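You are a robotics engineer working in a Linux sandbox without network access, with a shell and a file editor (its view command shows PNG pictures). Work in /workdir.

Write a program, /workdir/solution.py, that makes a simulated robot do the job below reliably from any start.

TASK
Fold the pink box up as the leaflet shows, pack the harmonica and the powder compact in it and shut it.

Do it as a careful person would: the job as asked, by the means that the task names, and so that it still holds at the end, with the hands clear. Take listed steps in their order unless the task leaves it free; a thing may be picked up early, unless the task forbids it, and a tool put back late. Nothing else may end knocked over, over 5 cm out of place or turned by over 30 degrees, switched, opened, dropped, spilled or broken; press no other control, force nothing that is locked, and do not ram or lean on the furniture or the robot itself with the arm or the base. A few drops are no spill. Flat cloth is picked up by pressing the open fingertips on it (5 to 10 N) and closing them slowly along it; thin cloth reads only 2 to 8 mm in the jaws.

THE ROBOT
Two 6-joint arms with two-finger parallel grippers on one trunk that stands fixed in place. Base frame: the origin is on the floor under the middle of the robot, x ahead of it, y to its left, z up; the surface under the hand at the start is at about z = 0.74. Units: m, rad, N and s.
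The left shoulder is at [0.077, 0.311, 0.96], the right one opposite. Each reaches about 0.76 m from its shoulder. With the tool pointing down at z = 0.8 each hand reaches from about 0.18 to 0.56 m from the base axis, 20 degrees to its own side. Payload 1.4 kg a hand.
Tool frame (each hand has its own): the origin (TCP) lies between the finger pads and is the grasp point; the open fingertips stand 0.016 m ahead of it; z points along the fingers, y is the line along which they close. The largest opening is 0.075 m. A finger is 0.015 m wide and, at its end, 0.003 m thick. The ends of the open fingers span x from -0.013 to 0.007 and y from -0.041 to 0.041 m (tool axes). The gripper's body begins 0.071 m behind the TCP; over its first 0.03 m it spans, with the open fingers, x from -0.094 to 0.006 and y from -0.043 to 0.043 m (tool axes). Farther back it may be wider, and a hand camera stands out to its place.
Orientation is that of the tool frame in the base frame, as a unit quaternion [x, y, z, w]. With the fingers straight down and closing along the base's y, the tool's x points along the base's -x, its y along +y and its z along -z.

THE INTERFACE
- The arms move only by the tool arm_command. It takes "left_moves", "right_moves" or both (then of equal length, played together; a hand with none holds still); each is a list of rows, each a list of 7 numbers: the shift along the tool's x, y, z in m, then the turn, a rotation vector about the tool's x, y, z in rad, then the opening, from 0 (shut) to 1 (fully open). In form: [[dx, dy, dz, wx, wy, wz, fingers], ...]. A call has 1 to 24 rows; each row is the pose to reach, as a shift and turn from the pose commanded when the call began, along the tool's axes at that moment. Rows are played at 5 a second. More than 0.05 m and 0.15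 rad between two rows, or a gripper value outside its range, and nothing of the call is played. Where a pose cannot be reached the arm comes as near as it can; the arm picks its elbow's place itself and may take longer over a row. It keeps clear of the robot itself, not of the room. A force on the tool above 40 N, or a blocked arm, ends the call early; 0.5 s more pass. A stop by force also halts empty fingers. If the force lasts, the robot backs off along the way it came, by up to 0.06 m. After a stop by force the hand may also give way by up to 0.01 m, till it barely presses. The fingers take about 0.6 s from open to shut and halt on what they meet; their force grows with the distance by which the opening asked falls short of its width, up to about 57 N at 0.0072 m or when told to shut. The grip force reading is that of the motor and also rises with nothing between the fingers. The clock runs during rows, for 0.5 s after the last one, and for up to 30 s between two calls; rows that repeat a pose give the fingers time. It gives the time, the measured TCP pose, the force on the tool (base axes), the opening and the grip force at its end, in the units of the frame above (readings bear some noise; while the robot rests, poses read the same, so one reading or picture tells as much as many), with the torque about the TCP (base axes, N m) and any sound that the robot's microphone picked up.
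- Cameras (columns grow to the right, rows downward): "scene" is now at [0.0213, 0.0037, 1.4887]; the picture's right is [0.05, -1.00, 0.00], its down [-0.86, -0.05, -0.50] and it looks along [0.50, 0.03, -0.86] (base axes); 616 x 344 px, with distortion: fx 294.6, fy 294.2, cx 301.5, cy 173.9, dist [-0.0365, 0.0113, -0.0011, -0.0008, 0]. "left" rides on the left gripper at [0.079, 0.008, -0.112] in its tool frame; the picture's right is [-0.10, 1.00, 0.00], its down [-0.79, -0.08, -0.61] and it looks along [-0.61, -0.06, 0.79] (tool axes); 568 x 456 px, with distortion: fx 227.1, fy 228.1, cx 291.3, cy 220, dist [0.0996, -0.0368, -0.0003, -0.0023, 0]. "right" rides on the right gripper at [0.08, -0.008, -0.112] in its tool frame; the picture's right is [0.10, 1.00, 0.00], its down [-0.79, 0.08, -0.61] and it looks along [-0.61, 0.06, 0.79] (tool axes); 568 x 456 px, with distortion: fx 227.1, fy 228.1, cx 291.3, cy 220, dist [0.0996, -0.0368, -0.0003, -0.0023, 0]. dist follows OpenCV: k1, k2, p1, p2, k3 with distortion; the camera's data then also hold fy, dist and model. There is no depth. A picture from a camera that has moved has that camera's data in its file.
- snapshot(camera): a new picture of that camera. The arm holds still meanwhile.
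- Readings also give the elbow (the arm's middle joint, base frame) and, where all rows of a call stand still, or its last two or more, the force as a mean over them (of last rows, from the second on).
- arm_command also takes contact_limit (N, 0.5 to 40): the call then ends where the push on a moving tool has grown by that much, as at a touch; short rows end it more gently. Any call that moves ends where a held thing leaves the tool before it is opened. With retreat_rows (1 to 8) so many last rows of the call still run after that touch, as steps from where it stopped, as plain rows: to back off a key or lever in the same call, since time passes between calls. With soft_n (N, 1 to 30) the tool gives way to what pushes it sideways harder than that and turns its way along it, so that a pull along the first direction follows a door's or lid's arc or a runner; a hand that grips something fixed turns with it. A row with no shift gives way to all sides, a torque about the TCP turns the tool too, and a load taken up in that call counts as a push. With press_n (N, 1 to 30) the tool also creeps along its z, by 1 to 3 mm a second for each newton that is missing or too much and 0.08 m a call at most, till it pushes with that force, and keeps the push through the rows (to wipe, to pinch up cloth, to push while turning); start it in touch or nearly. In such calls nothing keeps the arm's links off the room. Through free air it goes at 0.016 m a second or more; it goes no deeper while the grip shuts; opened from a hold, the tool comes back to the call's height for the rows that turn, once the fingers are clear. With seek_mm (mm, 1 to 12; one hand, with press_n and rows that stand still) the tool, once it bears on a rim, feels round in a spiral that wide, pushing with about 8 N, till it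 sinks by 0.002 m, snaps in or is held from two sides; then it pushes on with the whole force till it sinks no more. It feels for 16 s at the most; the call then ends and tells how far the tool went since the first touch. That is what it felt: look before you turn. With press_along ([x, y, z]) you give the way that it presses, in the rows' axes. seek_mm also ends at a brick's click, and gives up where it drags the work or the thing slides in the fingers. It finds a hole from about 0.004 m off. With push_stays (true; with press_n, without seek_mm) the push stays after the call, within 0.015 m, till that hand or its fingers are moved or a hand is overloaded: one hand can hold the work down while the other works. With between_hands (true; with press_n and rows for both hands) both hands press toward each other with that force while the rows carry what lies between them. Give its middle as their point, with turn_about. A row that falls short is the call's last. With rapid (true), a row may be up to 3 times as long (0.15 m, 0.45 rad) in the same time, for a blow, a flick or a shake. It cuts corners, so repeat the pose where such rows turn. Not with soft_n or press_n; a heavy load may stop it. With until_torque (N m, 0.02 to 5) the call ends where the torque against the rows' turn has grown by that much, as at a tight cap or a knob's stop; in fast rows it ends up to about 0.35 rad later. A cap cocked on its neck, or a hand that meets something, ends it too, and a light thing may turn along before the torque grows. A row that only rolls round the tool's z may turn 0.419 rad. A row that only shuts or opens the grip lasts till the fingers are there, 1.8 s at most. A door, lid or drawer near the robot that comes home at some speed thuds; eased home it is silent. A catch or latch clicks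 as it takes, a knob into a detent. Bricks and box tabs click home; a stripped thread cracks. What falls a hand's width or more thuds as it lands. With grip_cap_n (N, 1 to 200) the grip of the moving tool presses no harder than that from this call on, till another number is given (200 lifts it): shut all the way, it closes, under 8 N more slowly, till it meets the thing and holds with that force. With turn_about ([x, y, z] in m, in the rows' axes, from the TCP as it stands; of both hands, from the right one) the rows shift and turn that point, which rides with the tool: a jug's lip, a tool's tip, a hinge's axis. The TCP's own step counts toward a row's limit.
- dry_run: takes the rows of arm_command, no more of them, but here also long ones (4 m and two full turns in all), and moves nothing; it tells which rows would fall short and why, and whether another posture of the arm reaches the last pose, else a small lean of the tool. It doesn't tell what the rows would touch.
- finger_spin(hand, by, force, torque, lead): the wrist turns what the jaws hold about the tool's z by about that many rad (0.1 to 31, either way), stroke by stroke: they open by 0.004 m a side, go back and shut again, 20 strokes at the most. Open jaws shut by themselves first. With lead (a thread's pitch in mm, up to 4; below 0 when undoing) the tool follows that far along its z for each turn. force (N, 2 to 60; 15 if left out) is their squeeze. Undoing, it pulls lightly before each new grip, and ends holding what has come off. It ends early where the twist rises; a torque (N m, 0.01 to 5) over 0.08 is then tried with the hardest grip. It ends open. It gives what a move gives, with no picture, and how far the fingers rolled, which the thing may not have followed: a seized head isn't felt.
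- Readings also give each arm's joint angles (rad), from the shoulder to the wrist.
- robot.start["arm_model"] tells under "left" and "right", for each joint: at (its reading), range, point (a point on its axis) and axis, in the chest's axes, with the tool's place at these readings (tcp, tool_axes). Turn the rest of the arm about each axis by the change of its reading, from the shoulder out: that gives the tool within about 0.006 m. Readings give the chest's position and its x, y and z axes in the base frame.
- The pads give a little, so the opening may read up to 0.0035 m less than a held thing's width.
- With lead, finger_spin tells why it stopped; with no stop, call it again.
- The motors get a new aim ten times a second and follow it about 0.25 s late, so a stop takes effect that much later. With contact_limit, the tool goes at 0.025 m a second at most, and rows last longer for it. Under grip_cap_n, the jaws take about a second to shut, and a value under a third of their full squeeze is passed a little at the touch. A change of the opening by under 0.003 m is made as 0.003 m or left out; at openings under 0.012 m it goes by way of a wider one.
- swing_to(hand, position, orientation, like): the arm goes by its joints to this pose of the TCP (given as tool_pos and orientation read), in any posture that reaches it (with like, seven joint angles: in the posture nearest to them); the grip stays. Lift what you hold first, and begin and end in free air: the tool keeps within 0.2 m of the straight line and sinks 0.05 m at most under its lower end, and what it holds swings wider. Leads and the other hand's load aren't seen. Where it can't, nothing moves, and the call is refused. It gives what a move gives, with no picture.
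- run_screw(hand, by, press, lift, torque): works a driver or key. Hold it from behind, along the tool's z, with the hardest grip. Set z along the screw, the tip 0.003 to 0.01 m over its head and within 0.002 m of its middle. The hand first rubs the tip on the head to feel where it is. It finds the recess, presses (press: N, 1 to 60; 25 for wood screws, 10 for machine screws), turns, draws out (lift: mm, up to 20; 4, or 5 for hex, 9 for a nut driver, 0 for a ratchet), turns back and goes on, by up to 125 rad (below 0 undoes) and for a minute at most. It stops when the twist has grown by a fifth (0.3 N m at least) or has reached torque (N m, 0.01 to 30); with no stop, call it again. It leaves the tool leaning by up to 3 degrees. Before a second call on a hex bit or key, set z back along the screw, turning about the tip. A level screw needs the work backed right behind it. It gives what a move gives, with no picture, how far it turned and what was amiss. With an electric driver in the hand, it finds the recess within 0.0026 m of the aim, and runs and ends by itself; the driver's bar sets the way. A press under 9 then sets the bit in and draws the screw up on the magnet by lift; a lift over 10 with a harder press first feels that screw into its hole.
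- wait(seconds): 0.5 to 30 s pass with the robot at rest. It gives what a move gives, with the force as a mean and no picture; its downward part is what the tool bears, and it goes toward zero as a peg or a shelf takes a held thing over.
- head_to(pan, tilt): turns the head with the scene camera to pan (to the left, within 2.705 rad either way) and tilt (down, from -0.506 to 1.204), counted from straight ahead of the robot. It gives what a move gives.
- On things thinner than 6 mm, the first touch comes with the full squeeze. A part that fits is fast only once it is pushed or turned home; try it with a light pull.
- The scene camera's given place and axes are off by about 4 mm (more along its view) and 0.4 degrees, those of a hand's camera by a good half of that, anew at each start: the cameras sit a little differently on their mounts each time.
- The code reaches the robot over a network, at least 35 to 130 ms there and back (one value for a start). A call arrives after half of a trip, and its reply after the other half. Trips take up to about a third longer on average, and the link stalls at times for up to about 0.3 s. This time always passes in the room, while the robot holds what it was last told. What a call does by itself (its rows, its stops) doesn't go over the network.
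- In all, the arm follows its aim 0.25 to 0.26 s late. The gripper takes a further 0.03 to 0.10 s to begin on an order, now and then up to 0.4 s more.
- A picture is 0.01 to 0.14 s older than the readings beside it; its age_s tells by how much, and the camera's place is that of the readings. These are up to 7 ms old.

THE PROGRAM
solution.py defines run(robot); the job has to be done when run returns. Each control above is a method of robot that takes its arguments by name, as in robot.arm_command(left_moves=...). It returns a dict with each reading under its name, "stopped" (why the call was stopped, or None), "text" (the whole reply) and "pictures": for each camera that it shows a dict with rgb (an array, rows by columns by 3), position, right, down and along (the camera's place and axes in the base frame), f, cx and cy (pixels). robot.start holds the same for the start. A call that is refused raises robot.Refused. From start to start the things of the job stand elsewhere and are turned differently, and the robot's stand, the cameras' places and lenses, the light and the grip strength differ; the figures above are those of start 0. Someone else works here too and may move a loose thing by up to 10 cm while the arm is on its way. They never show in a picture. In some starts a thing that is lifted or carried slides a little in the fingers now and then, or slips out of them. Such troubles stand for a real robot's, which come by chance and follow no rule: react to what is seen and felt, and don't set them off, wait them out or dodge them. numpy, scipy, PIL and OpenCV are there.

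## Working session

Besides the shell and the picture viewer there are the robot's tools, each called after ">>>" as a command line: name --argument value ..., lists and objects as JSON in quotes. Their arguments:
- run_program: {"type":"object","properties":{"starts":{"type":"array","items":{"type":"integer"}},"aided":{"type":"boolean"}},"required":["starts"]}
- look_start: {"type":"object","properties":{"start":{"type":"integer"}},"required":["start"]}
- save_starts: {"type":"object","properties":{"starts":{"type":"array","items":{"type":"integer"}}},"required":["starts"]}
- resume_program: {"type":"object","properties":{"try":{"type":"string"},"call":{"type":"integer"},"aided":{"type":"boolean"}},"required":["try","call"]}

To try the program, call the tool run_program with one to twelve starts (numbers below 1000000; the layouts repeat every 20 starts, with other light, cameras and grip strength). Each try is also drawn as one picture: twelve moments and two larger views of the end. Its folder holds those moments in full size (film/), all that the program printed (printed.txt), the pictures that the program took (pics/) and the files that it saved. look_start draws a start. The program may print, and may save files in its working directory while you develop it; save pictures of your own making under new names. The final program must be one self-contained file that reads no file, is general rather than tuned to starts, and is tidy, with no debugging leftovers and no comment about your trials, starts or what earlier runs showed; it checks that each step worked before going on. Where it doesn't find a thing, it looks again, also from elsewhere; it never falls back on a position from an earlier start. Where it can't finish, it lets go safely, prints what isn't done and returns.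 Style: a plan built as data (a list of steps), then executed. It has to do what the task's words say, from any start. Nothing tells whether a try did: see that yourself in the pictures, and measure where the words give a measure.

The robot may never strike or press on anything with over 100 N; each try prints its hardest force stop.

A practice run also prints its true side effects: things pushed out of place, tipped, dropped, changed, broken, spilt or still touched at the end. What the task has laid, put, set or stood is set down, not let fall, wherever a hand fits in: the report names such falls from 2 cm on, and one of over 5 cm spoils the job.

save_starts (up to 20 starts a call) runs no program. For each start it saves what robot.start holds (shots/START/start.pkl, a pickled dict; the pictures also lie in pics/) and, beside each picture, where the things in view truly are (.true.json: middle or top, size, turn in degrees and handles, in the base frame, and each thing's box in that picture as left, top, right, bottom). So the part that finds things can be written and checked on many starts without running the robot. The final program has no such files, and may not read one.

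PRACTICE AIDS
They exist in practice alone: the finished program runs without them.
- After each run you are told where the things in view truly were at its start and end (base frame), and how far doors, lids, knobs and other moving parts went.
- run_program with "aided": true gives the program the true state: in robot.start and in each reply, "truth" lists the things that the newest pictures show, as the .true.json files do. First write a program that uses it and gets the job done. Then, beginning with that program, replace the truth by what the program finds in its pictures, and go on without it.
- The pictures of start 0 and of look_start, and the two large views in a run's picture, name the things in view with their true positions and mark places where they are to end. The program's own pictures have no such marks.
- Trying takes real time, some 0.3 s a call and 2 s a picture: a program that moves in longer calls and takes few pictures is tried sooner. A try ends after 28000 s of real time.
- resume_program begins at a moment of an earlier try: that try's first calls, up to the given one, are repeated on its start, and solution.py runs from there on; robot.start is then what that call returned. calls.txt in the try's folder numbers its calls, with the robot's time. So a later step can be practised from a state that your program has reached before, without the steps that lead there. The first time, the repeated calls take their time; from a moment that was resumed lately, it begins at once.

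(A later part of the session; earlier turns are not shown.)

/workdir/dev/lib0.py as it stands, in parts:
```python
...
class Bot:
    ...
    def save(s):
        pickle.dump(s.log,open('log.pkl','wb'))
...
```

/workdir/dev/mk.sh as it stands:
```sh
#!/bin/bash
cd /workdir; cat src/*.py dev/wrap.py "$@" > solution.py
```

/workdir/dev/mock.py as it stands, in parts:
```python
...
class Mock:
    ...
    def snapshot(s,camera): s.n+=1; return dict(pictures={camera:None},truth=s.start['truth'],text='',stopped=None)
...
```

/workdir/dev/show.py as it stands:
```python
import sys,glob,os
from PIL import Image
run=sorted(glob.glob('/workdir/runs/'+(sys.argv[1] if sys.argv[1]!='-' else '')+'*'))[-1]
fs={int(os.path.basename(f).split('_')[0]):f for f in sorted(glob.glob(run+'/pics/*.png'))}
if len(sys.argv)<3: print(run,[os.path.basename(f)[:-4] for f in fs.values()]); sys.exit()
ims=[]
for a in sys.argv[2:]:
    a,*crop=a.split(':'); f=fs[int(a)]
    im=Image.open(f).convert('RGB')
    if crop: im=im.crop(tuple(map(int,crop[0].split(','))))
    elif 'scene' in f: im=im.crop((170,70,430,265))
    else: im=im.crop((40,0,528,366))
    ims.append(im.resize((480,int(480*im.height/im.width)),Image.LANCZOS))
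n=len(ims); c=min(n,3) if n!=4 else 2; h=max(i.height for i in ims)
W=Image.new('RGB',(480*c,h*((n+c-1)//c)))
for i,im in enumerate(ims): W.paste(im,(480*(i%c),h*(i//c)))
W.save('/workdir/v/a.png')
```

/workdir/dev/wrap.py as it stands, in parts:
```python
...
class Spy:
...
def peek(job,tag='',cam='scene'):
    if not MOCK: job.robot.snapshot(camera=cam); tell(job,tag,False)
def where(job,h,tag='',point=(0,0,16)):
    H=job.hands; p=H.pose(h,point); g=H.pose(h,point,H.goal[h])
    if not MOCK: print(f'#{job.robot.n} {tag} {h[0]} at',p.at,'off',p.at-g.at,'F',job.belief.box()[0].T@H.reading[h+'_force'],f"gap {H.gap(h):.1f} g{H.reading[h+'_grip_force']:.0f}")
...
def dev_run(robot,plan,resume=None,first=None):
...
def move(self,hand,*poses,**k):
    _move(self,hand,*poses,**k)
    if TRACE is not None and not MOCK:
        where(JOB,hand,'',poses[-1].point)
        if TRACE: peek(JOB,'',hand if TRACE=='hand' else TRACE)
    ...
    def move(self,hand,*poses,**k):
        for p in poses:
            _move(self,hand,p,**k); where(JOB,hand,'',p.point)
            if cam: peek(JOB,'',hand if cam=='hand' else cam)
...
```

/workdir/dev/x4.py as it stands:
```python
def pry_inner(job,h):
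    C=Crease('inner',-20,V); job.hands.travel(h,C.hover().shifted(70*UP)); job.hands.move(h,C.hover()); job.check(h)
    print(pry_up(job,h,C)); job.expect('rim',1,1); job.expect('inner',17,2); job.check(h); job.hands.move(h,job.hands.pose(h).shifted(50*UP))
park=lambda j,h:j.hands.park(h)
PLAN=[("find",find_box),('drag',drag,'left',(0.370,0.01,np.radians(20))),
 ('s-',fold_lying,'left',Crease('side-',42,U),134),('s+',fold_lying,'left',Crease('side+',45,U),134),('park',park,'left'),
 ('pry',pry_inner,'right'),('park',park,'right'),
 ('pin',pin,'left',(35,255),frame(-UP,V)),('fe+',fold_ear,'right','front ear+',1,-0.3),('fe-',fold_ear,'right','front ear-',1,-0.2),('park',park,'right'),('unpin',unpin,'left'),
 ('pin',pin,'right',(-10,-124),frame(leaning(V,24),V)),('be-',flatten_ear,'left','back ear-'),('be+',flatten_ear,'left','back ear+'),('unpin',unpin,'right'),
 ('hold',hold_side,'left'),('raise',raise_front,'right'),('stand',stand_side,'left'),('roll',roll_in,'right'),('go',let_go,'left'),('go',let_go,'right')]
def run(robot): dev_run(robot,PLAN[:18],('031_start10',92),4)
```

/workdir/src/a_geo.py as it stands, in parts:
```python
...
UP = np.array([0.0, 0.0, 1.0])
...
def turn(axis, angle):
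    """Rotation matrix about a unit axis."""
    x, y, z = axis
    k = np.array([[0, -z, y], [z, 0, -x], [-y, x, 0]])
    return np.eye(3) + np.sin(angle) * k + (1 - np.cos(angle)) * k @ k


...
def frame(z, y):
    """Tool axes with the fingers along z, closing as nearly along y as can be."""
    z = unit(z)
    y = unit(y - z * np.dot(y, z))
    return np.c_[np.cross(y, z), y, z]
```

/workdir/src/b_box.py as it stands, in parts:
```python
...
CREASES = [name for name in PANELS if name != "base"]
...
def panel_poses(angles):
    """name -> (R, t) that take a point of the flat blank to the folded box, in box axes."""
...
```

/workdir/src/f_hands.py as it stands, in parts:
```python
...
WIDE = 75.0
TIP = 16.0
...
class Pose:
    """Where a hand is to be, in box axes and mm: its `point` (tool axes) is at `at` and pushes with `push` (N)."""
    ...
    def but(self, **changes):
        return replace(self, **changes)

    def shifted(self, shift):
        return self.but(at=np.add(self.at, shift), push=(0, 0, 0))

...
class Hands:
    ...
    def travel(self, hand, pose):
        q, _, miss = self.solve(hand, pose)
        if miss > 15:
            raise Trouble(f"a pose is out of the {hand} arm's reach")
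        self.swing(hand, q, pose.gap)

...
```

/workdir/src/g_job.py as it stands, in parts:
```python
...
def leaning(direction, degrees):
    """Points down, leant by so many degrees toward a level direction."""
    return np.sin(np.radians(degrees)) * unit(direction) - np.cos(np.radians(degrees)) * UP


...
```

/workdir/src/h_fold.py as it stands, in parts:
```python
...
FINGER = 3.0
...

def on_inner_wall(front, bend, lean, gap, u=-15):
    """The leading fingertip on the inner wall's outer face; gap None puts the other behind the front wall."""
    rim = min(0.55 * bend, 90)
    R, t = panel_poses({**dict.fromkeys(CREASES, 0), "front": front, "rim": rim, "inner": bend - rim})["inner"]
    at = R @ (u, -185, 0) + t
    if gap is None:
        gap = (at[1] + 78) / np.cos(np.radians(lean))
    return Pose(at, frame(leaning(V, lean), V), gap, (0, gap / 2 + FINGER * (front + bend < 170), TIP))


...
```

>>> resume_program --try "031_start10" --call 92 --aided true

```text
start 10: the program ran to its end; ended at 297 s after 77 calls; force stops 0; side effects: parcel box inner is still touched; parcel box right side is still touched; picture: runs/038_start10/film.png
truly, at the start (base frame, m): pink box middle [0.351, 0.054, 0.741], turned 23.0 degrees; harmonica middle [0.589, 0.187, 0.749], turned -7.0 degrees; pink box inside top [0.35, 0.056, 0.743], turned 23.0 degrees; powder compact middle [0.608, -0.156, 0.748], turned -63.0 degrees; cedar ring middle [0.335, 0.505, 0.79], turned -81.0 degrees; folded orange t-shirt middle [0.336, 0.51, 0.771], turned -89.0 degrees; folded red t-shirt middle [0.335, 0.502, 0.75], turned -91.0 degrees; pink box left front ear middle [0.29, -0.084, 0.741], turned to -0.0 degrees (shut 90.0, open 0.0); pink box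 wall top middle [0.406, -0.074, 0.741], turned to -0.0 degrees (shut 90.0, open 0.0); pink box inner wall middle [0.419, -0.104, 0.741], turned to -0.0 degrees (shut 90.0, open 0.0); pink box front wall middle [0.393, -0.044, 0.741], turned to -0.0 degrees (shut 90.0, open 0.0); pink box left side middle [0.249, 0.01, 0.741], turned to -0.0 degrees (shut 90.0, open 0.0); pink box right front ear middle [0.494, 0.004, 0.741], turned to -0.0 degrees (shut 90.0, open 0.0); pink box lid flap middle [0.232, 0.333, 0.741], turned to 0.0 degrees (shut 90.0, open 0.0); pink box left back ear middle [0.209, 0.105, 0.741], turned to 0.0 degrees (shut 90.0, open 0.0); blue shorts middle [0.571, 0.48, 0.775], its own corners (two of the hem, then the upper outer ends) [[0.522, 0.496, 0.745], [0.564, 0.38, 0.745], [0.605, 0.428, 0.745], [0.602, 0.473, 0.745]], the middle of its top edge [0.665, 0.509, 0.749], 26% lying open
truly, at the end (base frame, m): pink box middle [0.379, 0.017, 0.741], turned 21.0 degrees; harmonica middle [0.589, 0.187, 0.749], turned -7.0 degrees; pink box inside top [0.379, 0.019, 0.743], turned 21.0 degrees; powder compact middle [0.608, -0.156, 0.748], turned -63.0 degrees; pink box wall top middle [0.409, -0.062, 0.803], turned to 11.2 degrees (shut 90.0, open 0.0); pink box inner wall middle [0.402, -0.044, 0.829], turned to 38.4 degrees (shut 90.0, open 0.0); pink box right side middle [0.465, 0.049, 0.769], turned to 70.4 degrees (shut 90.0, open 0.0); pink box right back ear middle [0.413, 0.107, 0.779], turned to 91.9 degrees (shut 90.0, open 0.0); pink box front wall middle [0.408, -0.059, 0.771], turned to 81.6 degrees (shut 90.0, open 0.0); pink box left front ear middle [0.339, -0.078, 0.782], turned to 86.5 degrees (shut 90.0, open 0.0); pink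 box right front ear middle [0.465, -0.031, 0.779], turned to 86.3 degrees (shut 90.0, open 0.0); pink box back wall middle [0.342, 0.117, 0.742], turned to 0.2 degrees (shut 90.0, open 0.0); pink box left side middle [0.289, -0.016, 0.767], turned to 60.3 degrees (shut 90.0, open 0.0); pink box left back ear middle [0.288, 0.06, 0.782], turned to 92.0 degrees (shut 90.0, open 0.0); pink box right lid wing middle [0.398, 0.25, 0.742], turned to 1.1 degrees (shut 90.0, open 0.0); pink box lid middle [0.306, 0.211, 0.742], turned to -0.1 degrees (shut 90.0, open 0.0)
truly, parts that move: pink box left front ear turns from 90 (shut) to 0 (open) degrees: -0 at the start, -0 to 141.6 on the way, 86.5 at the end; pink box wall top turns from 90 (shut) to 0 (open) degrees: -0 at the start, -0 to 11.2 on the way, 11.2 at the end; pink box inner wall turns from 90 (shut) to 0 (open) degrees: -0 at the start, -0 to 45.7 on the way, 38.4 at the end; pink box front wall turns from 90 (shut) to 0 (open) degrees: -0 at the start, -0.5 to 81.6 on the way, 81.6 at the end; pink box left side turns from 90 (shut) to 0 (open) degrees: -0 at the start, -0 to 88.6 on the way, 60.3 at the end; pink box right front ear turns from 90 (shut) to 0 (open) degrees: -0 at the start, -0.1 to 142.4 on the way, 86.3 at the end; pink box lid flap turns from 90 (shut) to 0 (open) degrees: 0 at the start, 0 to 0.2 on the way, 0.2 at the end; pink box left back ear turns from 90 (shut) to 0 (open) degrees: 0 at the start, -1.2 to 172.1 on the way, 92 at the end
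== 4 park @92 t=160.0
== 5 pry @93 t=162.8
#96 r(123, 190) box(379,19,22) err[ 0.1 -2.9 -0.1] s-=66/70
True
#103 r(105, 174) box(379,19,22) err[ 1.3 -3.6 -0.7] inner=18/18 s-=66/70
== 6 park @104 t=179.5
== 7 pin @105 t=181.7
== 8 fe+ @108 t=187.8
#111 r(107, 253) box(379,19,22) err[ 0.8 -2.9 -0.5]
#117 r(121, 145) box(382,19,22) err[ 2.9 -4.5 -0.1] fe+=76/74
== 9 fe- @117 t=207.5
#120 r(103, 142) box(382,19,22) err[ 0.  -4.7  0.6] s-=65/70
#126 r(198, 282) box(379,18,22) err[-0.  -5.1 -0.3] fe-=76/74 s-=67/70
== 10 park @126 t=227.4
== 11 unpin @127 t=229.9
== 12 pin @129 t=234.2
== 13 be- @132 t=240.6
#135 l(72, 176) box(379,18,22) err[-0.4 -7.7 -0.4]
#139 l(135, 211) box(382,19,21) err[ 1.  -7.4 -0.3] be-=92/93 s-=60/64
== 14 be+ @139 t=255.2
#142 l(130, 244) box(382,19,21) err[ 3.1 -5.2 -0.4]
#146 l(162, 244) box(382,19,21) err[ 3.  -5.6 -0.5] be+=92/93 s+=62/65
== 15 unpin @146 t=269.2
== 16 hold @148 t=274.2
#151 l(79, 164) box(382,19,21) err[ 1.9 -6.3 -0.6]
== 17 raise @154 t=282.6
#158 lift r at [ -15.5 -173.6   45.3] off [-0.5  1.9  7.3] F [ 5.5 -5.5 -1.8] gap 0.0 g35
#159  box(379,17,21) inner=32 s+=70 rim=8 front=5
#160 lift r at [ -16.  -161.4   62.7] off [-1.   4.3  5. ] F [ 0.3 -1.6 -2.1] gap 0.0 g36
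#161  box(379,17,21) inner=35 rim=10 front=14
#162 lift r at [ -16.6 -144.8   81.9] off [-1.6  3.4  3. ] F [ 5.  -4.4 -2.9] gap 0.0 g35
#163  box(379,17,21,tilt1) front=27
#164 lift r at [ -16.2 -121.7   97.8] off [-1.2  4.   3. ] F [ 4.3 -3.1 -1.8] gap 29.7 g0
#165  box(379,17,21) front=43
#166 lift r at [-16.  -86.3 111.4] off [-1.   4.5  5.4] F [ 3.8 -2.8  0.5] gap 75.0 g0
#167  box(379,17,21) inner=36 front=63 fe+=78
#168 lift r at [-15.7 -49.9 107.5] off [-0.7  4.3  2.9] F [ 2.5 -1.9  1. ] gap 75.0 g0
#169  box(379,17,21) inner=38 front=82 fe-=86 fe+=86
== end @169 t=297.2
```

```bash
cd /workdir; sed -i "s/PLAN\[:18\],('031_start10',92),4/PLAN[:20],('038_start10',169),18/" dev/x4.py; dev/mk.sh dev/x4.py
```

```text
(no output)
```

>>> resume_program --try "038_start10" --call 169 --aided true

```text
start 10: the program ran to its end; ended at 310 s after 17 calls; force stops 0; side effects: parcel box inner is still touched; parcel box right side is still touched; picture: runs/039_start10/film.png
truly, at the start (base frame, m): pink box middle [0.351, 0.054, 0.741], turned 23.0 degrees; harmonica middle [0.589, 0.187, 0.749], turned -7.0 degrees; pink box inside top [0.35, 0.056, 0.743], turned 23.0 degrees; powder compact middle [0.608, -0.156, 0.748], turned -63.0 degrees; cedar ring middle [0.335, 0.505, 0.79], turned -81.0 degrees; folded orange t-shirt middle [0.336, 0.51, 0.771], turned -89.0 degrees; folded red t-shirt middle [0.335, 0.502, 0.75], turned -91.0 degrees; pink box left front ear middle [0.29, -0.084, 0.741], turned to -0.0 degrees (shut 90.0, open 0.0); pink box wall top middle [0.406, -0.074, 0.741], turned to -0.0 degrees (shut 90.0, open 0.0); pink box inner wall middle [0.419, -0.104, 0.741], turned to -0.0 degrees (shut 90.0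, open 0.0); pink box front wall middle [0.393, -0.044, 0.741], turned to -0.0 degrees (shut 90.0, open 0.0); pink box left side middle [0.249, 0.01, 0.741], turned to -0.0 degrees (shut 90.0, open 0.0); pink box right front ear middle [0.494, 0.004, 0.741], turned to -0.0 degrees (shut 90.0, open 0.0); pink box lid flap middle [0.232, 0.333, 0.741], turned to 0.0 degrees (shut 90.0, open 0.0); pink box left back ear middle [0.209, 0.105, 0.741], turned to 0.0 degrees (shut 90.0, open 0.0); blue shorts middle [0.571, 0.48, 0.775], its own corners (two of the hem, then the upper outer ends) [[0.522, 0.496, 0.745], [0.564, 0.38, 0.745], [0.605, 0.428, 0.745], [0.602, 0.473, 0.745]], the middle of its top edge [0.665, 0.509, 0.749], 26% lying open
truly, at the end (base frame, m): pink box middle [0.379, 0.017, 0.741], turned 21.0 degrees; harmonica middle [0.589, 0.187, 0.749], turned -7.0 degrees; pink box inside top [0.379, 0.019, 0.743], turned 21.0 degrees; powder compact middle [0.608, -0.156, 0.748], turned -63.0 degrees; pink box inner wall middle [0.395, -0.025, 0.812], turned to 66.3 degrees (shut 90.0, open 0.0); pink box right side middle [0.456, 0.046, 0.771], turned to 89.2 degrees (shut 90.0, open 0.0); pink box wall top middle [0.406, -0.053, 0.804], turned to 13.8 degrees (shut 90.0, open 0.0); pink box right back ear middle [0.403, 0.103, 0.771], turned to 91.9 degrees (shut 90.0, open 0.0); pink box front wall middle [0.406, -0.054, 0.771], turned to 90.8 degrees (shut 90.0, open 0.0); pink box left front ear middle [0.335, -0.064, 0.779], turned to 116.2 degrees (shut 90.0, open 0.0); pink box right front ear middle [0.453, -0.028, 0.771], turned to 99.4 degrees (shut 90.0, open 0.0); pink box left side middle [0.291, -0.016, 0.768], turned to 65.4 degrees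 (shut 90.0, open 0.0); pink box back wall middle [0.342, 0.117, 0.742], turned to 0.1 degrees (shut 90.0, open 0.0); pink box left back ear middle [0.291, 0.061, 0.781], turned to 92.0 degrees (shut 90.0, open 0.0); pink box right lid wing middle [0.398, 0.25, 0.742], turned to 1.1 degrees (shut 90.0, open 0.0); pink box lid middle [0.306, 0.211, 0.742], turned to -0.1 degrees (shut 90.0, open 0.0)
truly, parts that move: pink box left front ear turns from 90 (shut) to 0 (open) degrees: -0 at the start, -0 to 141.6 on the way, 116.2 at the end; pink box wall top turns from 90 (shut) to 0 (open) degrees: -0 at the start, -0 to 15.9 on the way, 13.8 at the end; pink box inner wall turns from 90 (shut) to 0 (open) degrees: -0 at the start, -0 to 66.3 on the way, 66.3 at the end; pink box front wall turns from 90 (shut) to 0 (open) degrees: -0 at the start, -0.5 to 91.2 on the way, 90.8 at the end; pink box left side turns from 90 (shut) to 0 (open) degrees: -0 at the start, -0 to 88.6 on the way, 65.4 at the end; pink box right front ear turns from 90 (shut) to 0 (open) degrees: -0 at the start, -0.1 to 142.4 on the way, 99.4 at the end; pink box lid flap turns from 90 (shut) to 0 (open) degrees: 0 at the start, 0 to 0.2 on the way, 0.2 at the end; pink box left back ear turns from 90 (shut) to 0 (open) degrees: 0 at the start, -1.2 to 172.1 on the way, 92 at the end
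== 18 stand @169 t=297.2
== 19 roll @170 t=299.0
#171 roll r at [-15.8 -33.4  99.7] off [-0.8  3.2 10.8] F [ 2.1 -2.2  2. ] gap 75.0 g0
#172  box(379,17,21) rim=12 inner=40 s+=89 front=90 fe-=100 fe+=90
#173 roll r at [-15.2 -31.3  88. ] off [-0.2 -1.3 13.6] F [-4.5 -3.3  4.1] gap 66.3 g0
#174  box(379,17,21) rim=16 inner=50 fe-=106 s-=62
#175 roll r at [-15.3 -31.   83.4] off [-0.3 -2.3 24.8] F [-1.8 -4.5  9.8] gap 52.0 g0
#176  box(379,17,21) inner=52 fe-=108 fe+=106
#177 roll r at [-15.3 -30.   81.3] off [-0.3  2.6 38. ] F [-1.3 -3.5 11.5] gap 45.5 g0
#178  box(379,17,21) inner=55 fe-=110 fe+=110
#179 roll r at [-15.4 -29.5  78.9] off [-0.4 11.7 48.4] F [-2.5 -3.1 17.4] gap 36.7 g0
#180  box(379,17,21) inner=58 fe-=111 fe+=112 s-=64
#181 roll r at [-14.4 -31.8  77. ] off [ 0.6 21.8 55.7] F [-1.5  0.9 22.4] gap 25.0 g2
#182  box(379,17,21) inner=60
#183 roll r at [-13.9 -33.3  74.6] off [ 1.1 34.7 56.6] F [-1.1  2.8 22.3] gap 10.5 g3
#184  box(379,17,21) inner=63 fe-=114 fe+=107
#185 squeeze r at [-14.4 -28.6  74. ] off [ 0.6 39.4 56. ] F [-2.7  4.3 21.2] gap 0.0 g39
#186  box(379,17,21) inner=66 rim=14 fe-=116 fe+=100 s-=65
== end @186 t=309.4
```

```bash
cd /workdir; python3 dev/show.py -; cat > dev/x5.py <<'E'
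def pics(job):
    for c in('right','left','scene'): job.robot.snapshot(camera=c)
def run(robot): dev_run(robot,[('p',pics)],('038_start10',169),0)
E
dev/mk.sh dev/x5.py
```

```text
/workdir/runs/039_start10 ['207_scene', '210_scene', '212_scene', '214_scene', '216_scene', '218_scene', '220_scene', '222_scene', '224_scene']
```

>>> resume_program --try "039_start10" --call 176 --aided true

```text
start 10: the program ran to its end; ended at 303 s after 3 calls; force stops 0; side effects: parcel box inner is still touched; parcel box right side is still touched; picture: runs/040_start10/film.png
truly, at the start (base frame, m): pink box middle [0.351, 0.054, 0.741], turned 23.0 degrees; harmonica middle [0.589, 0.187, 0.749], turned -7.0 degrees; pink box inside top [0.35, 0.056, 0.743], turned 23.0 degrees; powder compact middle [0.608, -0.156, 0.748], turned -63.0 degrees; cedar ring middle [0.335, 0.505, 0.79], turned -81.0 degrees; folded orange t-shirt middle [0.336, 0.51, 0.771], turned -89.0 degrees; folded red t-shirt middle [0.335, 0.502, 0.75], turned -91.0 degrees; pink box left front ear middle [0.29, -0.084, 0.741], turned to -0.0 degrees (shut 90.0, open 0.0); pink box wall top middle [0.406, -0.074, 0.741], turned to -0.0 degrees (shut 90.0, open 0.0); pink box inner wall middle [0.419, -0.104, 0.741], turned to -0.0 degrees (shut 90.0, open 0.0); pink box front wall middle [0.393, -0.044, 0.741], turned to -0.0 degrees (shut 90.0, open 0.0); pink box left side middle [0.249, 0.01, 0.741], turned to -0.0 degrees (shut 90.0, open 0.0); pink box right front ear middle [0.494, 0.004, 0.741], turned to -0.0 degrees (shut 90.0, open 0.0); pink box lid flap middle [0.232, 0.333, 0.741], turned to 0.0 degrees (shut 90.0, open 0.0); pink box left back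 ear middle [0.209, 0.105, 0.741], turned to 0.0 degrees (shut 90.0, open 0.0); blue shorts middle [0.571, 0.48, 0.775], its own corners (two of the hem, then the upper outer ends) [[0.522, 0.496, 0.745], [0.564, 0.38, 0.745], [0.605, 0.428, 0.745], [0.602, 0.473, 0.745]], the middle of its top edge [0.665, 0.509, 0.749], 26% lying open
truly, at the end (base frame, m): pink box middle [0.379, 0.017, 0.741], turned 21.0 degrees; harmonica middle [0.589, 0.187, 0.749], turned -7.0 degrees; pink box inside top [0.379, 0.019, 0.743], turned 21.0 degrees; powder compact middle [0.608, -0.156, 0.748], turned -63.0 degrees; pink box inner wall middle [0.395, -0.026, 0.817], turned to 53.2 degrees (shut 90.0, open 0.0); pink box wall top middle [0.405, -0.052, 0.804], turned to 15.9 degrees (shut 90.0, open 0.0); pink box right side middle [0.456, 0.046, 0.771], turned to 89.0 degrees (shut 90.0, open 0.0); pink box right back ear middle [0.403, 0.103, 0.771], turned to 91.9 degrees (shut 90.0, open 0.0); pink box front wall middle [0.406, -0.054, 0.771], turned to 91.0 degrees (shut 90.0, open 0.0); pink box left front ear middle [0.336, -0.067, 0.781], turned to 108.5 degrees (shut 90.0, open 0.0); pink box right front ear middle [0.452, -0.024, 0.771], turned to 106.9 degrees (shut 90.0, open 0.0); pink box back wall middle [0.342, 0.117, 0.741], turned to 0.1 degrees (shut 90.0, open 0.0); pink box left side middle [0.29, -0.016, 0.768], turned to 62.7 degrees (shut 90.0, open 0.0); pink box left back ear middle [0.289, 0.061, 0.781], turned to 92.0 degrees (shut 90.0, open 0.0); pink box right lid wing middle [0.398, 0.25, 0.742], turned to 1.1 degrees (shut 90.0, open 0.0); pink box lid middle [0.306, 0.211, 0.742], turned to -0.1 degrees (shut 90.0, open 0.0)
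truly, parts that move: pink box left front ear turns from 90 (shut) to 0 (open) degrees: -0 at the start, -0 to 108.5 on the way, 108.5 at the end; pink box wall top turns from 90 (shut) to 0 (open) degrees: -0 at the start, -0 to 15.9 on the way, 15.9 at the end; pink box inner wall turns from 90 (shut) to 0 (open) degrees: -0 at the start, -0 to 53.2 on the way, 53.2 at the end; pink box front wall turns from 90 (shut) to 0 (open) degrees: -0 at the start, -0 to 91.1 on the way, 91 at the end; pink box left side turns from 90 (shut) to 0 (open) degrees: -0 at the start, -0 to 62.7 on the way, 62.7 at the end; pink box right front ear turns from 90 (shut) to 0 (open) degrees: -0 at the start, -0 to 106.9 on the way, 106.9 at the end; pink box lid flap turns from 90 (shut) to 0 (open) degrees: 0 at the start, 0 to 0 on the way, 0 at the end; pink box left back ear turns from 90 (shut) to 0 (open) degrees: 0 at the start, 0 to 92 on the way, 92 at the end
== 0 p @169 t=297.2
== end @172 t=297.2
```

```bash
cd /workdir; python3 dev/show.py -; python3 - <<'E'
import glob
from PIL import Image
fs=sorted(glob.glob('/workdir/runs/040_start10/pics/*.png'))[-3:]
ims=[Image.open(f).convert('RGB') for f in fs]
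W=Image.new('RGB',(1136,456+400)); 
for f,im in zip(fs,ims):
    if 'right' in f: W.paste(im,(0,0))
    elif 'left' in f: W.paste(im,(568,0))
    else: W.paste(im.crop((230,110,400,210)).resize((680,400),Image.LANCZOS),(0,456))
W.save('/workdir/v/a.png')
E
```

```text
/workdir/runs/040_start10 ['216_scene', '217_right', '218_left', '219_scene']
```

View /workdir/v/a.png

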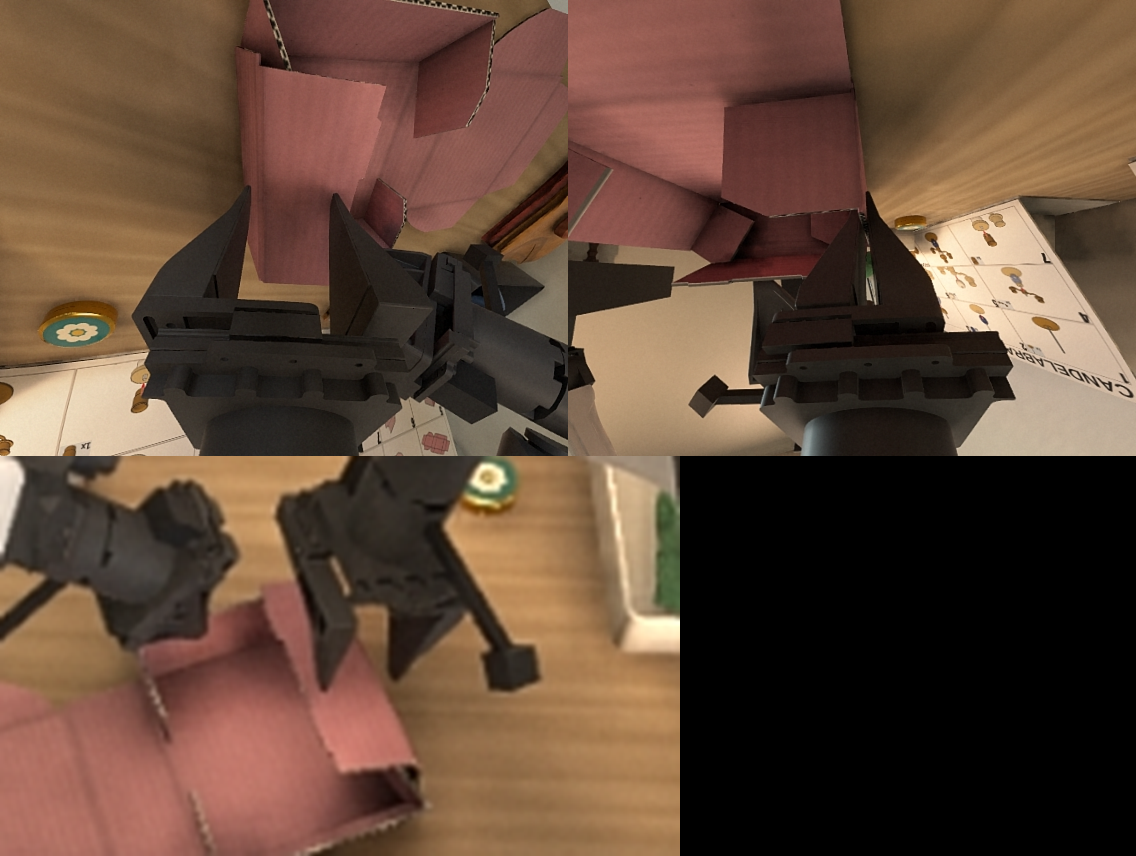

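```bash
cd /workdir
python3 - <<'E'
s=open('src/h_fold.py').read()
a=s.index("def on_inner_wall")
s=s[:a]+'''def on_inner_wall(front, bend, u, swing, tilt, gap, push=0.0):
    """The leading fingertip on the inner wall's outer face; the jaws' line is swung from v toward u."""
    rim = min(max(0.3 * bend, bend - 80), 90)
    R, t = panel_poses({**dict.fromkeys(CREASES, 0), "front": front, "rim": rim, "inner": bend - rim})["inner"]
    ahead = turn(UP, -np.radians(swing)) @ V
    return Pose(R @ (u, -182, 0) + t, frame(leaning(ahead, tilt), ahead), gap, (0, gap / 2 + FINGER / 2, TIP), push * R[:, 2])


def raise_front(job, hand):
    """Gets under the pried inner wall and pushes the front wall up by it."""
    start = on_inner_wall(0, 0, -60, 0, 45, 0).but(at=(-60, -196, 8))
    job.hands.travel(hand, start.shifted((0, -30, 90)))
    job.hands.move(hand, start.shifted((0, -22, 15)))
    job.hands.move(hand, start.shifted((0, -15, 0)), start, mm=6)
    for front, bend, swing, tilt, gap in ((8, 32, 0, 45, 0), (20, 36, 0, 45, 0), (40, 38, 0, 45, 0), (55, 40, 15, 38, WIDE),
                                          (65, 40, 45, 30, WIDE), (75, 42, 68, 30, WIDE), (82, 44, 68, 40, WIDE)):
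        pose = on_inner_wall(front, bend, -60, swing, tilt, gap, 3)
        job.hands.move(hand, pose, mm=8); where(job, hand, 'lift', pose.point); peek(job)


def roll_in(job, hand):
    """Pushes the near side upright with one finger, rolls the inner wall in with the other, and squeezes it home."""
    for bend, u, swing, tilt, gap, push, aside in ((48, -30, 68, 42, WIDE, 4, 4), (60, -26, 68, 36, WIDE, 6, 4), (80, -24, 68, 20, 68, 8, 4),
                                                   (105, -30, 68, 5, 58, 9, 3), (110, -36, 55, 5, WIDE, 9, 0), (110, -36, 0, 5, WIDE, 9, 0),
                                                   (125, -36, 0, 0, 48, 6, 0), (150, -36, 0, 0, 30, 3, 0), (180, -36, 0, 0, 8, 0, 0)):
        pose = on_inner_wall(90, bend, u, swing, tilt, gap, push)
        pose = pose.but(push=pose.push + aside * U)
        job.hands.move(hand, pose, mm=8); where(job, hand, 'roll', pose.point); peek(job)
    job.hands.move(hand, pose.but(gap=0), rest=3); where(job, hand, 'squeeze', pose.point); peek(job)
'''
open('src/h_fold.py','w').write(s)
E
sed -i "s/PLAN\[:20\],('038_start10',169),18/PLAN[:20],('038_start10',154),17/" dev/x4.py; dev/mk.sh dev/x4.py;  OMP_NUM_THREADS=1 python3 dev/feas.py 376,-45/10/40,21 v
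```

```text
True
     fe+ 1 8 r [  99. -107.  125.] [-0.03, 0.29, -0.96] [0.48, 1.11, 0.51, 1.51, 1.28, -1.43]
(376.0, -45.0, 21.0) fe+ m-8 | be- s8 | roll a23
True
     fe+ 1 4 r [  99. -107.  125.] [-0.03, 0.29, -0.96] [0.48, 1.2, 0.33, 1.51, 1.28, -1.45]
(376.0, 10.0, 21.0) fe+ m-4 | be- s12 | roll a23
True
     fe+ 1 8 r [  99. -107.  125.] [-0.03, 0.29, -0.96] [0.48, 1.11, 0.51, 1.51, 1.28, -1.43]
(376.0, 40.0, 21.0) fe+ m-8 | be- s8 | roll a23
```

```bash
cd /workdir; ls; wc -l src/*.py dev/*.py
```

```text
dev
pics
runs
shots
solution.py
src
start0
v
   44 src/a_geo.py
   78 src/b_box.py
  158 src/c_view.py
   60 src/d_arm.py
  131 src/e_belief.py
  142 src/f_hands.py
   72 src/g_job.py
  260 src/h_fold.py
   12 dev/cam.py
   15 dev/col.py
   19 dev/e1.py
   35 dev/e10.py
   23 dev/e11.py
   11 dev/e2.py
   14 dev/e3.py
   18 dev/e4.py
   18 dev/e5.py
   28 dev/e6.py
   19 dev/e7.py
   19 dev/e8.py
   23 dev/e9.py
   30 dev/feas.py
   37 dev/fit0.py
   44 dev/fitcol.py
   28 dev/kin.py
   59 dev/lib0.py
   47 dev/lib1.py
   31 dev/lib2.py
   22 dev/load.py
   22 dev/mock.py
   17 dev/off.py
   17 dev/show.py
  115 dev/wrap.py
    9 dev/x1.py
    9 dev/x2.py
   31 dev/x3.py
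   11 dev/x4.py
    3 dev/x5.py
 1731 total
```

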